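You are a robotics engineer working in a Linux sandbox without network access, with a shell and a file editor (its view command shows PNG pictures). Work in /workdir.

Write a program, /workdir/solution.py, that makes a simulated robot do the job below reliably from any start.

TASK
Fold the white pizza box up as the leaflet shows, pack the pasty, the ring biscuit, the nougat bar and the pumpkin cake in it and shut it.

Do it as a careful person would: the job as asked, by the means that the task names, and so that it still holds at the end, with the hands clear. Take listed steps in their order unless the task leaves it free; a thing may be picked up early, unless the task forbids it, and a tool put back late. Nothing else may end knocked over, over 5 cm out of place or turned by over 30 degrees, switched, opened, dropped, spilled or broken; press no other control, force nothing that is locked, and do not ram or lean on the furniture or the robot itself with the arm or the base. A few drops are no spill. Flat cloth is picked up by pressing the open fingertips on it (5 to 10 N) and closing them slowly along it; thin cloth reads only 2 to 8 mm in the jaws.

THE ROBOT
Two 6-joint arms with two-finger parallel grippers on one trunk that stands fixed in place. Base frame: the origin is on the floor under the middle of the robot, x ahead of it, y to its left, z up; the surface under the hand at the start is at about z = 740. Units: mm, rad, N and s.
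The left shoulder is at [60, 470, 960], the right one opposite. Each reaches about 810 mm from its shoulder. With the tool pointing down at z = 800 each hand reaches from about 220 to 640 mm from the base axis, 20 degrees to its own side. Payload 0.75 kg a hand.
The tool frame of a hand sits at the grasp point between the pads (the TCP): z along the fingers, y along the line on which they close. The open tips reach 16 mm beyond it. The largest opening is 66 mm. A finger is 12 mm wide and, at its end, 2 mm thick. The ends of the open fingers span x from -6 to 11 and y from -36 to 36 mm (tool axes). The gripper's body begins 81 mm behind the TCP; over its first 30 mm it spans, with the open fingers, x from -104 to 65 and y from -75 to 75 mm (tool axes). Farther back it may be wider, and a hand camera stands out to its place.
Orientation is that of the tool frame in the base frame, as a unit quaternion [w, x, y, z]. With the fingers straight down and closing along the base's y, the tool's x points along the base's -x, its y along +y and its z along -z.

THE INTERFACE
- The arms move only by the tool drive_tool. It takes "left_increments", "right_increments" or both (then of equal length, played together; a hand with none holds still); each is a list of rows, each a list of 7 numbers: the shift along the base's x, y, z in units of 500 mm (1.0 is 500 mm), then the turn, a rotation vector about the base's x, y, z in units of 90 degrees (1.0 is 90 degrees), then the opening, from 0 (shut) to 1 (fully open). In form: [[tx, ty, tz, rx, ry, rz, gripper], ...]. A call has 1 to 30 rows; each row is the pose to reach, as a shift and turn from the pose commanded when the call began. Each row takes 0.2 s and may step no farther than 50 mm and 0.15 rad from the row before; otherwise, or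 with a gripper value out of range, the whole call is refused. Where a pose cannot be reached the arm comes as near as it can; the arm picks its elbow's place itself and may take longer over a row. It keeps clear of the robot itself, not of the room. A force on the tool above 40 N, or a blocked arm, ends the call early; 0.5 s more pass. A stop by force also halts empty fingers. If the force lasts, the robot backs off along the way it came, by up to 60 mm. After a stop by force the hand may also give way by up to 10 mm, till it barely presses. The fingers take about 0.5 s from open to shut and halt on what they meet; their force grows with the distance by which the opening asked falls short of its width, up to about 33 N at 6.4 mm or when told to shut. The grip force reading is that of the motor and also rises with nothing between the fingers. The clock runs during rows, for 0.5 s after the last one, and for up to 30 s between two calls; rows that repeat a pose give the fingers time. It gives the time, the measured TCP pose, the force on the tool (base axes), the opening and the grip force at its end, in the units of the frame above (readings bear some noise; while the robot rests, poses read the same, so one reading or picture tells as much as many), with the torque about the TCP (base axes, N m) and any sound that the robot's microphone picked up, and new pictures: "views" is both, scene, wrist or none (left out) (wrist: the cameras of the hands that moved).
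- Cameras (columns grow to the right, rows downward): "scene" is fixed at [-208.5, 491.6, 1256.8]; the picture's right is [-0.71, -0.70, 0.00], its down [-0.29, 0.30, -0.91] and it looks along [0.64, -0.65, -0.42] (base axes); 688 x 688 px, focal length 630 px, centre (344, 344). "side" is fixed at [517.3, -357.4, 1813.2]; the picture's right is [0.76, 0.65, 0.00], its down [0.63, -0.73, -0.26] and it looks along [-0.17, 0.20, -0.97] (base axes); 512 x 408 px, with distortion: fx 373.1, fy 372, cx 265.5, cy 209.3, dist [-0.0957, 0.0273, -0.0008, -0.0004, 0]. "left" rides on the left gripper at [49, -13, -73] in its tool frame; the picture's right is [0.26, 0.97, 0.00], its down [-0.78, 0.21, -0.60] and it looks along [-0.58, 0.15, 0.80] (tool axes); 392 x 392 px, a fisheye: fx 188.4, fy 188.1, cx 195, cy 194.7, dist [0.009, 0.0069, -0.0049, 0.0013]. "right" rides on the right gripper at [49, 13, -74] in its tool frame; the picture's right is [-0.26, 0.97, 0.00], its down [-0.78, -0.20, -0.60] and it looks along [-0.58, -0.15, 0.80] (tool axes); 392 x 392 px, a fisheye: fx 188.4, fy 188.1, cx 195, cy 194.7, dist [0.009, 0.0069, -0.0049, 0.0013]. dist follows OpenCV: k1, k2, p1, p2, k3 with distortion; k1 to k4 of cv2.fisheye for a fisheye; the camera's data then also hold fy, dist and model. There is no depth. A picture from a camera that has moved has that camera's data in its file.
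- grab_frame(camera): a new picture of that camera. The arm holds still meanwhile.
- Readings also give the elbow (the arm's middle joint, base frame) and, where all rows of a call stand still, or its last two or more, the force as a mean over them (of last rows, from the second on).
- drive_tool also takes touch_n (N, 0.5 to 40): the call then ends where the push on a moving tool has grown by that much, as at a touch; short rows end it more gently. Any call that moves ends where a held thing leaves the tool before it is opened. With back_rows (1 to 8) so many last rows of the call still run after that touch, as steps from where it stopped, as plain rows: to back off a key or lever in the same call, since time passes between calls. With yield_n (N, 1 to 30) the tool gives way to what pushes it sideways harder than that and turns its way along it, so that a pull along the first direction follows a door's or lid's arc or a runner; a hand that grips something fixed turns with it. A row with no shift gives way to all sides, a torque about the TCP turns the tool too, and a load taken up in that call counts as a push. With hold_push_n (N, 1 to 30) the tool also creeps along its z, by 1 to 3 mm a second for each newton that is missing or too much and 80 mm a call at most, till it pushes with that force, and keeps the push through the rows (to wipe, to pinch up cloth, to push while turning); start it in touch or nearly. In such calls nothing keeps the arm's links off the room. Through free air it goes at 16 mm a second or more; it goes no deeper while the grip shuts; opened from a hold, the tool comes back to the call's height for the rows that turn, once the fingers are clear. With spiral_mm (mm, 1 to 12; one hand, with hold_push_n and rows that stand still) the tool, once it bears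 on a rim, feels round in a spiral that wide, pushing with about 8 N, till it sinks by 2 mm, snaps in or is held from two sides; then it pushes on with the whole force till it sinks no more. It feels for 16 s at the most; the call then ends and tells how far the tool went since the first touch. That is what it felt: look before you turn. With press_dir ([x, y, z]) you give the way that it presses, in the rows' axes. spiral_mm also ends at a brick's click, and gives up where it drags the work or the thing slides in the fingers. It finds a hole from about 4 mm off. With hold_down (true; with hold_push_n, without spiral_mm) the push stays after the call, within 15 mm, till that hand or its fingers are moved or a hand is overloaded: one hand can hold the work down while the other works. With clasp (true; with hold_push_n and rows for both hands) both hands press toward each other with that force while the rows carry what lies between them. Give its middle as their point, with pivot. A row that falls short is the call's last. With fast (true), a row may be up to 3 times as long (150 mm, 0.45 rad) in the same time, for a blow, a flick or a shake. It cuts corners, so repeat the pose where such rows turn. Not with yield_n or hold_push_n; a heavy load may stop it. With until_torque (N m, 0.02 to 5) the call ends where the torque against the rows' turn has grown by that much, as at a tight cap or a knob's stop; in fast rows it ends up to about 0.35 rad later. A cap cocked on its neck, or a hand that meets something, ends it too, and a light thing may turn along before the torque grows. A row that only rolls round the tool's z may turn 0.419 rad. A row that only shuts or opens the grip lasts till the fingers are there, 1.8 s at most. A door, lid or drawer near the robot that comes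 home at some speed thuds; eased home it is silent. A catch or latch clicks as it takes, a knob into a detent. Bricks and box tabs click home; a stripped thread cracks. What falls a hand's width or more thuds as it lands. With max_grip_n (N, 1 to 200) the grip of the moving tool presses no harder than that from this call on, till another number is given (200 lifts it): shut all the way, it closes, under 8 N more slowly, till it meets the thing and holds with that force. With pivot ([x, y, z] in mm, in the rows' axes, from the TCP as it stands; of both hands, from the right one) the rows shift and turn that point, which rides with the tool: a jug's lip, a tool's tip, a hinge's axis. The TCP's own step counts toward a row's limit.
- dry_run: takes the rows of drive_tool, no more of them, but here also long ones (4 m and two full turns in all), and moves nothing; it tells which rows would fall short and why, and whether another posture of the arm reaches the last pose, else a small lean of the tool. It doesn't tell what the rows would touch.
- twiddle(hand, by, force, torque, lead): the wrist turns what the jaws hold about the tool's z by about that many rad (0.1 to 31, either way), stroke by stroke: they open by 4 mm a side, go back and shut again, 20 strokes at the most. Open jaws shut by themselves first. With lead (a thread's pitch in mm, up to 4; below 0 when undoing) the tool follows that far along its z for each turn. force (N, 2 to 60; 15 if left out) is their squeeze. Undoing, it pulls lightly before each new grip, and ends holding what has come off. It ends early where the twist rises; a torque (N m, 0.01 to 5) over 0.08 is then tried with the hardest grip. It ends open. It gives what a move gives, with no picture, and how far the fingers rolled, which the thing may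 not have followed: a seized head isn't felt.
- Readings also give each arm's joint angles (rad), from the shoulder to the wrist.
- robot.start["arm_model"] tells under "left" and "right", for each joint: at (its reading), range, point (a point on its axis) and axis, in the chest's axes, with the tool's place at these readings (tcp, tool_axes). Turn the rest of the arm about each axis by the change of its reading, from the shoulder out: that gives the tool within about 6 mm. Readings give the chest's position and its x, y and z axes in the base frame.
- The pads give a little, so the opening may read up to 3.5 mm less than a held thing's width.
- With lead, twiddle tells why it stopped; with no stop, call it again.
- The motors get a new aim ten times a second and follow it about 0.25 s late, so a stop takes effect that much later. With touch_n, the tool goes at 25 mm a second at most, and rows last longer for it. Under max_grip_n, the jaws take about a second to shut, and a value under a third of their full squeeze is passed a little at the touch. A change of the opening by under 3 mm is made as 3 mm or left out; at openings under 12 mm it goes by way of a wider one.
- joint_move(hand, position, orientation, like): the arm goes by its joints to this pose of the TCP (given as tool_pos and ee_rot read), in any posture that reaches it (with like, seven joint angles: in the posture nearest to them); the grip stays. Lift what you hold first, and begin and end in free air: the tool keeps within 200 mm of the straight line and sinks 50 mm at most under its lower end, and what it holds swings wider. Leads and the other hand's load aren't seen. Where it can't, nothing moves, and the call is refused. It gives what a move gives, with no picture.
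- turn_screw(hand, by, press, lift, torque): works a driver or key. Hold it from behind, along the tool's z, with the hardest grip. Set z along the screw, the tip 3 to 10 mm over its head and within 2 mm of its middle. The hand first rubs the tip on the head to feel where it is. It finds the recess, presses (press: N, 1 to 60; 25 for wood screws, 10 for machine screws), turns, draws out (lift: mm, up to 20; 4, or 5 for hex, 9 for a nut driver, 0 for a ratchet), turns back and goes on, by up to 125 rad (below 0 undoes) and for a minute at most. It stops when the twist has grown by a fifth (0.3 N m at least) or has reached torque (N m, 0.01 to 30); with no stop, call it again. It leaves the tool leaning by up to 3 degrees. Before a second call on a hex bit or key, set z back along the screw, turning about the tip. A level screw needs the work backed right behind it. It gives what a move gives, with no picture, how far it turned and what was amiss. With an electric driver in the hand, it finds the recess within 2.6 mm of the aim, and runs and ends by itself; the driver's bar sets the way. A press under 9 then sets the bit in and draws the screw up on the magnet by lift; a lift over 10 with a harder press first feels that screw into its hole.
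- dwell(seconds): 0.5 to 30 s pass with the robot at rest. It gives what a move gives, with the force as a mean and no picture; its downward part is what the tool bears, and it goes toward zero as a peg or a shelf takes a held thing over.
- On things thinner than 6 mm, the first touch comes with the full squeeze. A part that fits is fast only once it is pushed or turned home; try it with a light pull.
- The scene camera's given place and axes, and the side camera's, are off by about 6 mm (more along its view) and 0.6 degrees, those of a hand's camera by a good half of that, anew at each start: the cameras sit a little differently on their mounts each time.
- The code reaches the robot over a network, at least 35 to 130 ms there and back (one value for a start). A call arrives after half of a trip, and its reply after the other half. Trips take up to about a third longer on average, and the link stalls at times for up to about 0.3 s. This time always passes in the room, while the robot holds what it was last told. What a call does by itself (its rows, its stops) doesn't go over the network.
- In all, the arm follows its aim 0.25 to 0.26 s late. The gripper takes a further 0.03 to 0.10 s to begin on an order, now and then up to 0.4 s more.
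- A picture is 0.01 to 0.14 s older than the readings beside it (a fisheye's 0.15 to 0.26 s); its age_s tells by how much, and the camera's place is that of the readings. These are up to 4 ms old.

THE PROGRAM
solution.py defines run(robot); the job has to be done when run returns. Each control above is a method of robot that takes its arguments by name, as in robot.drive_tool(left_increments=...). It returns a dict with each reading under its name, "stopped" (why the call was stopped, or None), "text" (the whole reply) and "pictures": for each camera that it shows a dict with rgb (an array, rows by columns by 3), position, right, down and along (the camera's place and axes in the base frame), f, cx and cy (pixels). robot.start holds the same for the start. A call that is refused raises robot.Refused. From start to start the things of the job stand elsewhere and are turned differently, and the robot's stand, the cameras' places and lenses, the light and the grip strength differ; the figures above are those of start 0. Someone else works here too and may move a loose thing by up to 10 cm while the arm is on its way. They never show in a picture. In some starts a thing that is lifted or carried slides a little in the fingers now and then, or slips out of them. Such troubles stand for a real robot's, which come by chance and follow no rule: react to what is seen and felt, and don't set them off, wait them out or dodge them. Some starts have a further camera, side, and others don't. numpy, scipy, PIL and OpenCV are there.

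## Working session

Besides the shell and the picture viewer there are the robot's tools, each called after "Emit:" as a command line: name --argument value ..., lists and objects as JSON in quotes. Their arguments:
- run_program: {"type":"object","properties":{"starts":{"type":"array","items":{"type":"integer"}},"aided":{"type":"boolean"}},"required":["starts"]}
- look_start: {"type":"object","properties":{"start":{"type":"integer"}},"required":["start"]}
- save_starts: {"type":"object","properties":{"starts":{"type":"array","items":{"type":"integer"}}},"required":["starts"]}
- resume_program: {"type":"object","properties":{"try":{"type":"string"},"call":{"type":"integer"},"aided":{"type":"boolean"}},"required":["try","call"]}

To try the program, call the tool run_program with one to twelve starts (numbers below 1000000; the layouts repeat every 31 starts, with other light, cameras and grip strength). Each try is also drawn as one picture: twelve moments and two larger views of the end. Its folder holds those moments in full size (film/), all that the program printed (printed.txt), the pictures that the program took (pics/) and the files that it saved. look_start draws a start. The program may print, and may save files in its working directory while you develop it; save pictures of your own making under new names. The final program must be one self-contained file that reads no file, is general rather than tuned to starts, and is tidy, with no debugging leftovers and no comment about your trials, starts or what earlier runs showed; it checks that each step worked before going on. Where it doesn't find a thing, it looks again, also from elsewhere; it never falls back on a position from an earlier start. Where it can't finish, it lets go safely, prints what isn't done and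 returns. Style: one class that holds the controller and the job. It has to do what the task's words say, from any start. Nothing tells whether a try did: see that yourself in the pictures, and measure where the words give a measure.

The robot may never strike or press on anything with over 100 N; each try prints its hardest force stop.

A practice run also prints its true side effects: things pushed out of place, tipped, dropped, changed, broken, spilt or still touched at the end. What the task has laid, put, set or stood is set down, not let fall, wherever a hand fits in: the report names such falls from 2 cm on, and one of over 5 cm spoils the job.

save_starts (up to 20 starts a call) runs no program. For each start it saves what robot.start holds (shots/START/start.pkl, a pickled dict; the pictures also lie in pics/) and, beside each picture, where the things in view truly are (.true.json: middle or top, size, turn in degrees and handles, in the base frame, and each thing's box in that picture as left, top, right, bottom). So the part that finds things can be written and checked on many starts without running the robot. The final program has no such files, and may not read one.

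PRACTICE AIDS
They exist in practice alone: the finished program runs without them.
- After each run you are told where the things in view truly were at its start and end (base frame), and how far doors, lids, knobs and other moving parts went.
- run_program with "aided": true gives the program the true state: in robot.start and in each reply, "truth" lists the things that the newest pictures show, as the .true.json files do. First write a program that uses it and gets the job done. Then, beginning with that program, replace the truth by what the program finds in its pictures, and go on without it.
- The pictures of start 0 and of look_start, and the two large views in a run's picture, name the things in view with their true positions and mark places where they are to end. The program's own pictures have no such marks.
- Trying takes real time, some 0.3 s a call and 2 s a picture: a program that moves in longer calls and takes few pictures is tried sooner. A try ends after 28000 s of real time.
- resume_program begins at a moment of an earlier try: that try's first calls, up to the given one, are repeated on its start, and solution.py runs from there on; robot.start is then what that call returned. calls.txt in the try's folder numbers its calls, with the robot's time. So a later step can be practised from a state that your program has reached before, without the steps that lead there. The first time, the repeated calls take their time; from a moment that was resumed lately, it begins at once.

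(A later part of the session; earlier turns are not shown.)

```bash
cd /workdir; wc -l dev/p_*.py dev/har.py; cat dev/build.sh
```

```text
  187 dev/p_ctl.py
  638 dev/p_geo.py
  312 dev/p_job.py
   97 dev/p_plan.py
  154 dev/p_see.py
   92 dev/har.py
 1480 total
#!/bin/bash
cd /workdir/dev; cat p_geo.py p_ctl.py p_see.py p_plan.py p_job.py > packer.py; python3 -c "import packer"
```

```bash
cd /workdir; cat dev/p_geo.py
```

```text
"""Folds the pizza box, packs the four foods in it and shuts it.

Units are mm, N and s; angles of panels and of the hand's lean are in degrees. Poses are 4 x 4 matrices.
The box frame has its origin under the middle of the base, x toward the left side and y toward the front wall.
"""
import re
from functools import partial
from itertools import product

import cv2
import numpy as np
from scipy.ndimage import map_coordinates
from scipy.optimize import least_squares
from scipy.spatial.transform import Rotation

rad, deg, norm = np.radians, np.degrees, np.linalg.norm
TABLE = 740.0
PLATFORM_FRONT, PLATFORM_TOP = 165.0, 833.0
DOWN = np.diag([-1.0, 1.0, -1.0])


# ---------------------------------------------------------------- geometry

def rx(a):
    return np.array([[1, 0, 0], [0, np.cos(a), -np.sin(a)], [0, np.sin(a), np.cos(a)]])


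def ry(a):
    return np.array([[np.cos(a), 0, np.sin(a)], [0, 1, 0], [-np.sin(a), 0, np.cos(a)]])


def rz(a):
    return np.array([[np.cos(a), -np.sin(a), 0], [np.sin(a), np.cos(a), 0], [0, 0, 1]])


def rexp(vector):
    return cv2.Rodrigues(np.array(vector, float))[0]


def rlog(R):
    return Rotation.from_matrix(R).as_rotvec()


def pose(R=np.eye(3), p=(0, 0, 0)):
    T = np.eye(4)
    T[:3, :3], T[:3, 3] = R, p
    return T


def planar(x, y, angle, z=0.0):
    return pose(rz(rad(angle)), [x, y, z])


def raised(T, z):
    return planar(0, 0, 0, z) @ T


def heading(T):
    return deg(np.arctan2(T[1, 0], T[0, 0]))


def twist(x):
    """The pose of a shift x[:3] and a turn x[3:6]."""
    return pose(rexp(x[3:6]), x[:3])


def untwist(T):
    return np.r_[T[:3, 3], rlog(T[:3, :3])]


def inv(T):
    return pose(T[:3, :3].T, -T[:3, :3].T @ T[:3, 3])


def apply(T, points):
    return np.asarray(points, float) @ T[:3, :3].T + T[:3, 3]


def apply_all(poses, points):
    """The points as each of several poses places them."""
    return points @ poses[:, :3, :3].transpose(0, 2, 1) + poses[:, None, :3, 3]


def unit(v):
    return np.asarray(v, float) / (norm(v, axis=-1, keepdims=True) + 1e-12)


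def lifted(points, z):
    points = np.asarray(points, float)
    return np.concatenate([points, np.full(points.shape[:-1] + (1,), z)], -1)


def apart(A, B):
    """Distance and angle (rad) between two poses."""
    return norm(A[:3, 3] - B[:3, 3]), norm(rlog(B[:3, :3] @ A[:3, :3].T))


def blend(A, B, s):
    return pose(rexp(rlog(B[:3, :3] @ A[:3, :3].T) * s) @ A[:3, :3], A[:3, 3] + (B[:3, 3] - A[:3, 3]) * s)


def between(A, B, step, turn):
    """Poses from A (left out) to B in steps no longer than step and turn (rad)."""
    d, a = apart(A, B)
    n = int(max(d / step, a / turn)) + 1
    return [blend(A, B, i / n) for i in range(1, n + 1)]


# ---------------------------------------------------------------- arms

SIGN = {'left': -1, 'right': 1}
OTHER = {'left': 'right', 'right': 'left'}
SHOULDER = {'left': np.array([60, 470, 960.0]), 'right': np.array([60, -470, 960.0])}
UPPER_ARM, FOREARM, HAND = np.array([59.55, 0, 300]), 300.0, 199.7
LIMITS = np.array([[-3.054, 3.054], [-1.815, 1.2217], [0.035, 3.106], [-3.054, 3.054], [-1.832, 2.199],
                   [-3.054, 3.054]])
BAND = np.array([3.5, 9.5, 9, 4, 5.5, 3]) * 1e-3      # rad by which friction makes each joint trail
SAG = np.array([0, 55, 23, 80, 85, 0]) * 1e-3         # rad of sag for each metre of the hand's lever
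STIFFNESS = np.array([150, 210, 210, 100, 150, 100.0])  # N m / rad
# Spread of an arm's unknown errors: joint zeros, place of its base, place of its camera.
ARM_SPREAD = np.r_[[0.04] * 6, [3.0] * 3, [0.006] * 3, [3.5] * 3, [0.007] * 3]
TIP = np.array([2.5, 0, 16])                          # between the fingertips, in the tool frame
OPEN = 66.0
PRESS = 20.0                                          # N with which a fingertip holds the card down
# Corners of a finger in the tool frame, y counted outward from its pad's end.
FINGER = np.array([[x, y, z] for xs, ys, z in (((-2, 7), (0, 2), 16), ((-27, 27), (5, 24), -41),
                                               ((-27, 27), (5, 40), -70)) for x in xs for y in ys], float)
# Corners of the gripper's rail, its two camera brackets and the wrist.
BODY = np.array([[x, side * y, z] for side in (1, -1) for x, y, z in (
    (-30, 75, -70), (30, 75, -70), (65, 25, -75), (-100, 22, -102), (-104, 22, -128), (-45, 45, -200), (45, 45, -200))])


def hand_points(gap, count=6):
    """Points on the outside of the hand, in the tool frame."""
    fingers = np.vstack([FINGER * [1, side, 1] + [0, side * gap / 2, 0] for side in (1, -1)]).reshape(2, 3, 4, 3)
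    return np.vstack([np.linspace(fingers[:, :2], fingers[:, 1:], count, endpoint=False).reshape(-1, 3), BODY])


def chain(hand, q):
    """Tool pose, and a point on and the direction of each joint's axis."""
    s = SIGN[hand]
    R1 = rz(s * q[0])
    R2 = R1 @ ry(q[1])
    R3 = R2 @ ry(q[2])
    R4 = R3 @ rz(s * q[3])
    R5 = R4 @ ry(q[4])
    elbow = SHOULDER[hand] + R2 @ UPPER_ARM
    wrist = elbow + R3[:, 2] * FOREARM
    points = np.array([SHOULDER[hand], SHOULDER[hand], elbow, wrist, wrist, wrist])
    axes = np.array([s * R1[:, 2], R1[:, 1], R1[:, 1], s * R3[:, 2], R4[:, 1], s * R5[:, 2]])
    return pose(R5 @ rz(s * q[5]), wrist + R5[:, 2] * HAND), points, axes


def forward(hand, q):
    return chain(hand, q)[0]


def jacobian(hand, q):
    T, points, axes = chain(hand, q)
    return np.cross(axes, T[:3, 3] - points).T


def levers(hand, q):
    """The lever (m) of the hand's weight about each joint."""
    T, points, axes = chain(hand, q)
    return (np.cross((T[:3, 3] + points[3]) / 2 - points, [0, 0, -1]) * axes).sum(1) / 1000


def inverse(hand, T):
    """Joint angles with the elbow up, or None where the pose is too far."""
    s = SIGN[hand]
    w = T[:3, 3] - T[:3, 2] * HAND - SHOULDER[hand]
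    d, upper, bend = norm(w), norm(UPPER_ARM), np.arctan2(UPPER_ARM[0], UPPER_ARM[2])
    if not 150 < d < upper + FOREARM:
        return None
    azimuth = np.arctan2(w[1], w[0])
    q1 = np.arctan2(np.hypot(w[0], w[1]), w[2]) - np.arccos((upper**2 + d**2 - FOREARM**2) / (2 * upper * d)) - bend
    q2 = np.pi - np.arccos((upper**2 + FOREARM**2 - d**2) / (2 * FOREARM * upper)) + bend
    M = (rz(azimuth) @ ry(q1 + q2)).T @ T[:3, :3]
    return np.array([s * azimuth, q1, q2, s * np.arctan2(M[1, 2], M[0, 2]), np.arccos(np.clip(M[2, 2], -1, 1)),
                     s * np.arctan2(M[2, 1], -M[2, 0])])


def true_tool(hand, q, errors):
    return pose(rexp(errors[9:12]), errors[6:9]) @ forward(hand, q + errors[:6])


# ---------------------------------------------------------------- the blank

def mirrored(outline):
    return [(-u, v) for u, v in outline][::-1]


HALF_WIDTH, HALF_LENGTH, WALL, CARD = 91.3, 95.6, 50.8, 2.0
SIDE = [(HALF_WIDTH, -92.8), (142.1, -92.8), (142.1, 92.8), (HALF_WIDTH, 92.8)]
FRONT_EAR = [(94, 92.8), (140.6, 92.8), (140.6, 132.5), (129.5, 153.2), (94, 153.2)]
BACK_EAR = [(94, -92.8), (94, -149.2), (129.5, -149.2), (140.6, -128.5), (140.6, -92.8)]
TABBED_EDGE = [(85.8, 201.4), (69, 201.4), (67, 203.7), (34, 203.7), (32, 201.4)]
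WING = [(87.1, -151), (87.1, -322.5), (131, -305), (131, -197.4), (124.5, -183.5), (115, -169.5), (103, -157.5)]
# Each panel of the flat blank: parent, a point on its crease, the crease's direction, outline (anticlockwise).
PANELS = {
    'base': (None, (0, 0), (1, 0), [(-HALF_WIDTH, -HALF_LENGTH), (HALF_WIDTH, -HALF_LENGTH),
                                    (HALF_WIDTH, HALF_LENGTH), (-HALF_WIDTH, HALF_LENGTH)]),
    'left side': ('base', (HALF_WIDTH, 0), (0, -1), SIDE),
    'right side': ('base', (-HALF_WIDTH, 0), (0, 1), mirrored(SIDE)),
    'left front ear': ('left side', (117, 92.8), (1, 0), FRONT_EAR),
    'right front ear': ('right side', (-117, 92.8), (1, 0), mirrored(FRONT_EAR)),
    'left back ear': ('left side', (117, -92.8), (-1, 0), BACK_EAR),
    'right back ear': ('right side', (-117, -92.8), (-1, 0), mirrored(BACK_EAR)),
    'front wall': ('base', (0, HALF_LENGTH), (1, 0),
                   [(-92.3, HALF_LENGTH), (92.3, HALF_LENGTH), (92.3, 146.3), (-92.3, 146.3)]),
    'wall top': ('front wall', (0, 146.3), (1, 0), [(-89.4, 146.3), (89.4, 146.3), (89.4, 152), (-89.4, 152)]),
    'inner wall': ('wall top', (0, 152), (1, 0), [(-89.4, 152), (89.4, 152)] + TABBED_EDGE + mirrored(TABBED_EDGE)),
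    'back wall': ('base', (0, -HALF_LENGTH), (-1, 0),
                  [(-92.3, -146.3), (92.3, -146.3), (92.3, -HALF_LENGTH), (-92.3, -HALF_LENGTH)]),
    'lid': ('back wall', (0, -146.3), (-1, 0), [(-87.1, -329), (87.1, -329), (87.1, -146.3), (-87.1, -146.3)]),
    'left lid wing': ('lid', (87.1, -237), (0, -1), WING),
    'right lid wing': ('lid', (-87.1, -237), (0, 1), mirrored(WING)),
    'lid flap': ('lid', (0, -329), (-1, 0), [(-71.6, -371), (71.6, -371), (83, -329), (-83, -329)]),
}
TRAY, TRAY_FLOOR, LEAFLET = (290.0, 170.0), 4.0, 420.0
# Each food: length, width, height, and its place in the box.
FOODS = {'pasty': (76, 40, 20, (33, -40)), 'nougat bar': (80, 30, 18, (-36, -40)),
         'pumpkin cake': (60, 34, 20, (36, 37)), 'ring biscuit': (55, 55, 18, (-27, 36))}
SOFT_GRIP = 3.5
HOME = (400, -200, 3)                                 # where the box stands best for both arms


def panel_poses(angles):
    """Where each panel goes from its place in the flat blank, for these angles of the creases."""
    poses = {'base': np.eye(4)}
    for name, (parent, point, axis, _) in PANELS.items():
        if parent:
            R, p = rexp(lifted(axis, 0) * rad(angles.get(name, 0.0))), lifted(point, CARD / 2)
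            poses[name] = poses[parent] @ pose(R, p - R @ p)
    return poses


def crease(name):
    """The frame of a panel's crease in the flat blank: x runs out along the panel, z up."""
    _, point, axis, _ = PANELS[name]
    return planar(*point, deg(np.arctan2(axis[0], -axis[1])))


def springback(peak):
    """The angle at which a crease rests after it was bent so far."""
    return max(0.595 * (peak - 14.5), 0.0)


def pushing_gap(length, inside, angle, lean):
    """The opening at which the outer finger holds a panel at an angle, the inner one being so far inside its crease."""
    x, z = rz(-rad(lean))[:2, :2] @ [inside + length * np.cos(rad(angle)), length * np.sin(rad(angle))]
    return max(x - z * np.tan(rad(6)), (inside * np.sin(rad(angle)) + CARD / 2) / np.sin(rad(angle - lean)))


def along_outline(outline, step):
    """Points along a polygon, with its direction at each."""
    corners = np.array(outline, float)
    points, directions = [], []
    for a, b in zip(corners, np.roll(corners, -1, 0)):
        n = max(int(norm(b - a) / step), 1)
        points += [a + (b - a) * (i + 0.5) / n for i in range(n)]
        directions += [unit(b - a)] * n
    return np.array(points), np.array(directions)


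def dense(outline):
    corners = np.array(outline, float)
    return np.vstack([np.linspace(a, b, 8, endpoint=False) for a, b in zip(corners, np.roll(corners, -1, 0))])


RIMS = [along_outline(panel[3], 5.0) for panel in PANELS.values()]
RIM_PANEL = np.concatenate([[i] * len(points) for i, (points, _) in enumerate(RIMS)])
RIM_POINT, RIM_DIRECTION = (np.vstack(part) for part in zip(*RIMS))
FACES = {name: lifted(dense(panel[3]), CARD / 2) for name, panel in PANELS.items()}


# ---------------------------------------------------------------- hand poses at the box

# Swing and opening with which the hand folds an ear in, and with which it bends it on toward its side wall.
EAR_SWING = ((-5, 66), (-20, 48), (-12, 24), (30, 14), (70, 22), (74, 45), (72, 64))
EAR_PRESS = ((0, 30), (30, 22), (70, 24), (72, 45), (68, 62))


def astride(x, y, z, lean, opening, turn, tilt=0.0):
    """Tool pose in a crease's frame with the inner fingertip at x, y, z and the other one outward of it.

    lean tips the hand inward, tilt along the crease; turn (1 or -1) picks the way round.
    """
    R = rx(-rad(tilt)) @ ry(-rad(lean)) @ rz(rad(90 * turn)) @ DOWN
    return pose(R, np.array([x, y, z]) - R @ (TIP + [0, turn * opening / 2, 0]))


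def abreast(x, y, z, lean, turn=1):
    """Tool pose in a crease's frame with both fingertips along the crease, about x, y, z; lean tips it outward."""
    R = ry(rad(lean)) @ rz(rad(90 - 90 * turn)) @ DOWN
    return pose(R, np.array([x, y, z]) - R @ TIP)


def straddling(name, inside, turn, lean, opening, z=0):
    """One fingertip on the card so far inside a crease, the other one outward of it."""
    return crease(name) @ astride(-inside, 0, CARD + z, lean, opening, turn)


def at_ear(name, turn, swing, opening, z=0, out=0):
    """One fingertip on the flat wall beside an ear, the other one swung round it toward the base."""
    right, back = 1 - 2 * ('right' in name), 1 - 2 * ('back' in name)
    frame = planar(right * (37.3 + out + 0.25 * max(z - 6, 0)), back * 132.8, 90 - right * (90 + back * swing))
    return frame @ astride(0, 0, CARD + z, 3.5, opening, turn)


def caging(inside, lean, opening, z=0):
    """The right hand astride the front wall, toward its far end."""
    return crease('front wall') @ astride(-inside, -45, CARD + z, lean, opening, -1)


def hooking(x, z, opening):
    """The left hand astride the front wall, toward its near end, leaning away from the right one."""
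    return crease('front wall') @ astride(x, 50, z, -30, opening, 1, 15)


def pinching(name, angle, turn, z=0):
    """The fingers on both faces of a standing wall."""
    middle = 3 if name == 'front wall' else 0
    return crease(name) @ pose(ry(-rad(angle))) @ pose(ry(np.pi / 2), [26 + z, 0, middle]) @ astride(0, 0, 0, 0, 0, turn)


def holding_side(z=0):
    """The left hand on the near side wall, leaning toward the front."""
    return crease('front wall') @ abreast(-62 + 0.6 * z, HALF_WIDTH, 28 + z, 38)


def holding_wing(angle, z=0):
    """The right hand on the near wing, close to the lid's crease, with the back wall raised by an angle."""
    T = crease('back wall') @ abreast(0, 0, 0, -np.interp(angle, [0, 10, 20, 45, 85], [0, 3, 8, 25, 46]))
    T[:3, 3] = apply(panel_poses({'back wall': angle})['lid'], [-87.1, -192, 26]) - z * T[:3, 2]
    return T


def behind_lid(turn, x, z, lean=-45):
    """The right hand behind the box, its upper fingertip leading."""
    return crease('back wall') @ astride(x, 0, z, lean, OPEN, turn)


def before_wall(x, z, lean=45):
    """The left hand in front of the box, its fingertips side by side."""
    return crease('front wall') @ abreast(x, 0, z, lean)


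def on_flap(gape, bend, off=3, out=24):
    """The left fingertips on the outside of the flap, with the lid still open by so many degrees."""
    flap = panel_poses({'back wall': 90, 'lid': 90 - gape, 'lid flap': bend})['lid flap'] @ crease('lid flap')
    x, _, z = apply(inv(crease('front wall')) @ flap, [out, 0, -off])
    return before_wall(x, z)


def holding_food(lean):
    """Tool pose in a food's frame (x along it, the origin under its middle), the fingers on its long sides."""
    R = ry(rad(lean)) @ DOWN
    return pose(R, [0, 0, 10.5] - R @ (TIP - [0, 0, 7]))


def laying(name, lean):
    """The poses in which the hand, so leaning, can lay a food in its place without touching the walls."""
    _, width, _, place = FOODS[name]
    poses = [planar(*place, angle, CARD) @ holding_food(lean) for angle in (90, -90)]
    points = [apply(T, hand_points(width + 4)) for T in poses]
    return [T for T, p in zip(poses, points) if np.abs(p[p[:, 2] < WALL + 3, :2]).max() < 88]


# ---------------------------------------------------------------- pictures

def camera_pose(picture):
    u, _, v = np.linalg.svd(np.array([picture['right'], picture['down'], picture['along']], float).T)
    return pose(u @ v, picture['position'])


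def project(picture, X):
    """Pixels of points given in the camera's frame."""
    if picture.get('model') == 'fisheye':
        k = picture['dist']
        r = np.hypot(X[..., 0], X[..., 1]) + 1e-9
        t = np.minimum(np.arctan2(r, X[..., 2]), 1.5)
        scale = t * np.polyval([k[3], k[2], k[1], k[0], 1], t * t) / r
        x, y = X[..., 0] * scale, X[..., 1] * scale
    else:
        z = np.maximum(X[..., 2], 1.0)
        x, y = X[..., 0] / z, X[..., 1] / z
        if picture.get('model'):
            k1, k2, p1, p2, k3 = picture['dist']
            r2 = np.minimum(x * x + y * y, 1.5)
            scale = np.polyval([k3, k2, k1, 1], r2)
            x, y = (x * scale + 2 * p1 * x * y + p2 * (r2 + 2 * x * x),
                    y * scale + p1 * (r2 + 2 * y * y) + 2 * p2 * x * y)
    return np.stack([picture['f'] * x + picture['cx'], picture.get('fy', picture['f']) * y + picture['cy']], -1)


def in_view(picture, px, margin=6):
    rows, columns = picture['rgb'].shape[:2]
    ok = (px > margin).all(-1) & (px[..., 0] < columns - 1 - margin) & (px[..., 1] < rows - 1 - margin)
    if 'clear' in picture:
        ok &= map_coordinates(picture['clear'], [px[..., 1], px[..., 0]], order=0) > 0
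    return ok


def clear_part(picture, tool, gap):
    """The part of a hand camera's picture that its own gripper doesn't hide; tool is in the camera's frame."""
    clear = np.zeros(picture['rgb'].shape[:2], np.uint8)
    cv2.circle(clear, (int(picture['cx']), int(picture['cy'])), 203, 1, -1)
    for side in (1, -1):
        corners = FINGER * [1, side, 1] + [0, side * gap / 2, 0]
        edges = np.linspace(corners[:-4], corners[4:], 5).reshape(-1, 3)
        cv2.fillConvexPoly(clear, cv2.convexHull(np.int32(project(picture, apply(tool, edges)))), 0)
    rail = project(picture, apply(tool, [[0, y, -66] for y in np.linspace(-110, 110, 23)]))
    cv2.fillPoly(clear, [np.int32(np.vstack([rail, [[rail[-1, 0], 999], [rail[0, 0], 999]]]))], 0)
    return cv2.erode(clear, np.ones((7, 7), np.uint8))


def sample(image, px):
    return map_coordinates(image, [px[..., 1], px[..., 0]], order=1, mode='nearest')


def channels(picture):
    """Red, green and blue, lightly smoothed."""
    return np.moveaxis(cv2.GaussianBlur(picture['rgb'].astype(np.float32), (0, 0), 0.7), 2, 0)


def top_view(picture, camera, frame, xs, ys):
    """The picture laid on the x-y plane of a frame (rows follow ys), and where it shows that plane."""
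    px = project(picture, apply(inv(camera) @ frame, lifted(np.dstack(np.meshgrid(xs, ys)), 0))).astype(np.float32)
    image = cv2.remap(picture['rgb'].astype(np.float32), px[..., 0], px[..., 1], cv2.INTER_LINEAR)
    return image, in_view(picture, px)


def box_mask(picture, T, angles, zoom=2):
    """The box's silhouette, T being its pose in the camera's frame."""
    mask = np.zeros(np.array(picture['rgb'].shape[:2]) * zoom, np.uint8)
    for name, P in panel_poses(angles).items():
        px = (project(picture, apply(T @ P, FACES[name])) + 0.5) * zoom - 0.5
        cv2.fillPoly(mask, [np.int32(np.clip(px, -9000, 9000) * 8)], 1, shift=3)
    return mask


def rim_points(T, angles, panel, points):
    P = T @ np.array(list(panel_poses(angles).values()))
    return np.einsum('nij,nj->ni', P[panel, :3, :3], points) + P[panel, :3, 3]


def silhouette(picture, T, angles):
    """Points of the panels' rims that lie on the silhouette: panel, place in the blank, pixel, outward normal."""
    eyes = np.array([inv(T @ P)[2, 3] for P in panel_poses(angles).values()])
    points = np.c_[RIM_POINT, np.where(eyes[RIM_PANEL] > 1, CARD - 0.3, 0.3)]
    seen = rim_points(T, angles, RIM_PANEL, points)
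    px = project(picture, seen)
    ahead = project(picture, rim_points(T, angles, RIM_PANEL, points + lifted(RIM_DIRECTION, 0))) - px
    normal = unit(np.c_[ahead[:, 1], -ahead[:, 0]])
    mask = box_mask(picture, T, angles).astype(np.float32)
    cover = sample(mask, (px[:, None] + normal[:, None] * np.array([-6, -4, -2, 2, 4, 6])[:, None] + 0.25) * 2)
    before, behind = cover[:, :3].mean(1), cover[:, 3:].mean(1)
    normal *= np.sign(before - behind)[:, None]
    spaced = np.diff(np.floor(np.cumsum(norm(ahead, axis=1)) * 2), prepend=-1) > 0
    steep = unit(seen) @ T[:3, 2] < -0.36
    ok = (np.abs(before - behind) > 0.9) & in_view(picture, px) & spaced & steep
    return RIM_PANEL[ok], points[ok], px[ok], normal[ok]


def card_edges(red, blue, px, normal, reach):
    """Along each normal, the offset of the clearest step from white card to table, and whether there is one."""
    s = np.arange(-reach - 4, reach + 4.01, 0.5)
    line = px[:, None] + normal[:, None] * s[None, :, None]
    r, b = sample(red, line), sample(blue, line)
    whiteness = b / (r + 8)
    fall = b[:, 2:-6] - b[:, 6:-2]
    likely = (r[:, 8:] > 0.4 * r[:, :-8]) & (r[:, 8:] > 50) & (whiteness[:, :-8] > whiteness[:, 8:] + 0.06)
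    score = fall * likely * (1 - 0.3 * np.abs(s[4:-4]) / reach)
    rows, best = np.arange(len(px))[:, None], 4 + np.argmax(score[:, 4:-4], 1)[:, None]
    near = np.arange(-3, 4)
    weight = np.maximum(fall[rows, best + near] - 0.4 * fall[rows, best], 0)
    offset = s[best[:, 0] + 4] + (weight * near * 0.5).sum(1) / (weight.sum(1) + 1e-6)
    return offset, score[rows, best][:, 0] > 14


def fit_outline(picture, place, spread, reaches):
    """Fits the box's silhouette to a picture.

    place(x) gives the box's pose in the camera's frame and its angles; x starts at zero, with this spread.
    Returns x, its information matrix, the number of points that lie on an edge, and their share of all.
    """
    red, _, blue = channels(picture)
    spread = np.r_[spread, 0.4]                       # the last one: pixels by which glare widens the card
    x, information, hits, share = np.zeros(len(spread)), np.eye(len(spread)), 0, 0.0
    for reach in reaches:
        panel, points, px, normal = silhouette(picture, *place(x[:-1] * spread[:-1]))
        if len(px) < 20:
            break
        offset, found = card_edges(red, blue, px, normal, reach)
        target, tried = px + normal * offset[:, None], len(px)
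        found &= in_view(picture, target)
        panel, points, target, normal = panel[found], points[found], target[found], normal[found]

        def misses(y):
            at = project(picture, rim_points(*place(y[:-1] * spread[:-1]), panel, points))
            return ((at - target) * normal).sum(1) + y[-1] * spread[-1]

        miss = misses(x)
        J = np.array([misses(x + 0.02 * e) - miss for e in np.eye(len(x))]).T / 0.02
        step = np.zeros(len(x))
        for scale in np.maximum(reach * np.array([0.6, 0.4, 0.25, 0.17, 0.17, 0.17]), 0.5):
            weight = 1 / (1 + ((miss + J @ step) / scale) ** 2) / (0.6 + scale) ** 2
            information = J.T @ (J * weight[:, None])
            step = np.linalg.solve(information + np.eye(len(x)), -J.T @ (miss * weight) - x)
        x = x + step
        hits = int((np.abs(miss + J @ step) < 1).sum())
        share = hits / tried
    covariance = np.linalg.inv(information + np.diag([1e-6] * (len(x) - 1) + [1])) * np.outer(spread, spread)
    return x[:-1] * spread[:-1], covariance[:-1, :-1], hits, share


def grid(x_range, y_range, cell):
    return np.arange(*x_range, cell), np.arange(*y_range, cell)


def stacked_views(views, height, xs, ys):
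    """Top views of a level plane from several pictures; not a number where a picture shows it badly."""
    images = []
    for picture, camera in views:
        image, seen = top_view(picture, camera, planar(0, 0, 0, height), xs, ys)
        seen &= np.hypot(*np.meshgrid(xs - camera[0, 3], ys - camera[1, 3])) < 1.7 * (camera[2, 3] - height)
        images.append(np.where(seen[..., None], image, np.nan))
    return np.array(images)


def quantile(stack, share):
    """A quantile along the first axis, leaving out what is not a number."""
    index = np.int32((np.isfinite(stack).sum(0) - 1).clip(0) * share + 0.5)
    return np.take_along_axis(np.sort(stack, 0), index[None], 0)[0]


def whiteness(image):
    return image[..., 2] / (image[..., 0] + 8)


def drawn(shapes, xs, ys):
    """A mask of polygons on a grid."""
    mask = np.zeros((len(ys), len(xs)), np.uint8)
    for shape in shapes:
        cv2.fillPoly(mask, [np.int32((shape[:, :2] - [xs[0], ys[0]]) / (xs[1] - xs[0]) * 8)], 1, shift=3)
    return mask


def matches(image, xs, ys, shapes, band, angles):
    """For each angle, the place where an image is highest on the shapes and lowest round them; best first."""
    cell = xs[1] - xs[0]
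    half = int((max(norm(shape[:, :2], axis=1).max() for shape in shapes) + band) / cell) + 1
    span, found = np.arange(-half, half + 1) * cell, []
    for angle in angles:
        inside = drawn([apply(planar(0, 0, angle), shape) for shape in shapes], span, span)
        around = cv2.dilate(inside, cv2.getStructuringElement(cv2.MORPH_ELLIPSE, (2 * int(band / cell) + 1,) * 2)) - inside
        score = cv2.filter2D(np.float32(np.nan_to_num(image)), -1, np.float32(inside / inside.sum() - around / around.sum()),
                             borderType=cv2.BORDER_CONSTANT)
        row, column = np.unravel_index(np.argmax(score), score.shape)
        found.append((score[row, column], planar(xs[column], ys[row], angle, TABLE)))
    return sorted(found, key=lambda item: -item[0])


def rectangle(length, width):
    return np.array([[1, 1, 0], [-1, 1, 0], [-1, -1, 0], [1, -1, 0]]) * [length / 2, width / 2, 0]


def box_shapes(angles):
    return [apply(P, FACES[name]) for name, P in panel_poses(angles).items()]


def box_candidates(picture, camera, angles, count):
    """Places on the table where the picture looks most like the box, best first."""
    xs, ys = grid((-150, 1150), (-1000, 600), 8.0)
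    image, seen = top_view(picture, camera, planar(0, 0, 0, TABLE), xs, ys)
    seen &= image[..., 0] > 70
    if seen.sum() < 500:
        return []
    low, high = np.percentile(whiteness(image)[seen], [25, 95])
    card = np.clip(3 * (2 * whiteness(image) - low - high) / (high - low + 0.05), -1, 1) * seen
    best = []
    for _, B in matches(card, xs, ys, box_shapes(angles), 36, range(-60, 61, 4)):
        if all(apart(B, other)[0] > 40 or apart(B, other)[1] > 0.12 for other in best):
            best.append(B)
    return best[:count]


def edge_field(stack, faint):
    """Where top views agree on an edge: its direction of rise as a complex number, at most 1 in size."""
    down, across = np.gradient(stack, axis=(1, 2))
    rise = np.nan_to_num(across + 1j * down)
    return (rise / (np.abs(rise) + faint)).sum(0) / (np.isfinite(across + down).sum(0) + 0.5)


def match_outline(field, xs, ys, points, directions, angles, order=1):
    """Score and place where an outline lies best on an edge field that rises inward; its worse half counts.

    With order 2 the field holds doubled directions, which are the same for a rise and a fall.
    """
    cell = xs[1] - xs[0]
    half, best = int(norm(points, axis=1).max() / cell) + 2, (-1, None)
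    images = [cv2.GaussianBlur(np.float32(image), (0, 0), 0.7) for image in (field.real, field.imag)]
    for angle in angles:
        turn, score = np.exp(1j * rad(angle)), np.inf
        for part in np.array_split(np.arange(len(points)), 2):
            at, kernel = points[part] @ [1, 1j] * turn / cell, np.zeros((2 * half + 1,) * 2, complex)
            np.add.at(kernel, (np.int32(at.imag + half + 0.5), np.int32(at.real + half + 0.5)),
                      (directions[part] @ [1j, -1] * turn) ** order / len(part))
            score = np.minimum(score, sum(cv2.filter2D(image, -1, np.float32(weights), borderType=cv2.BORDER_CONSTANT)
                                          for image, weights in zip(images, (kernel.real, kernel.imag))))
        row, column = np.unravel_index(np.argmax(score), score.shape)
        if score[row, column] > best[0]:
            best = (score[row, column], planar(xs[column], ys[row], angle, TABLE))
    return best


def find_tray(views):
    """The middle of the dark tray, x along it, or None."""
    xs, ys = grid((100, 950), (-250, 500), 4.0)
    field = edge_field(-np.log(stacked_views(views, TABLE + 7, xs, ys)[..., 0] + 10), 0.1)
    score, tray = match_outline(field, xs, ys, *along_outline(rectangle(*TRAY)[:, :2], 4), range(0, 180, 2))
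    return tray if score > 0.12 else None


def survey(views, box):
    """The x of the table's near edge, and the middle of the leaflet's foot (x pointing behind it) or None."""
    xs, ys = grid((60, 1000), (-750, 350), 4.0)
    stack = stacked_views(views, TABLE, xs, ys)
    rise = edge_field(np.log(stack[..., 0] + 10), 0.1).real[(ys > -450) & (ys < 200)].mean(0)
    edge = xs[np.argmax(np.convolve(rise, np.ones(3), 'same') * (xs < box[0, 3] - 90))]
    blank = cv2.dilate(drawn([apply(box, shape) for shape in box_shapes({})], xs, ys), np.ones((3, 3), np.uint8))
    field = edge_field(whiteness(stack), 0.04) * (blank == 0) * (xs > box[0, 3])
    points, directions = along_outline(rectangle(LEAFLET, LEAFLET)[:, :2] + [LEAFLET / 2, 0], 4)
    low = points[:, 0] < 40
    score, leaflet = match_outline(field, xs, ys, points[low], directions[low], range(-45, 46))
    return edge, leaflet if score > 0.2 else None
```

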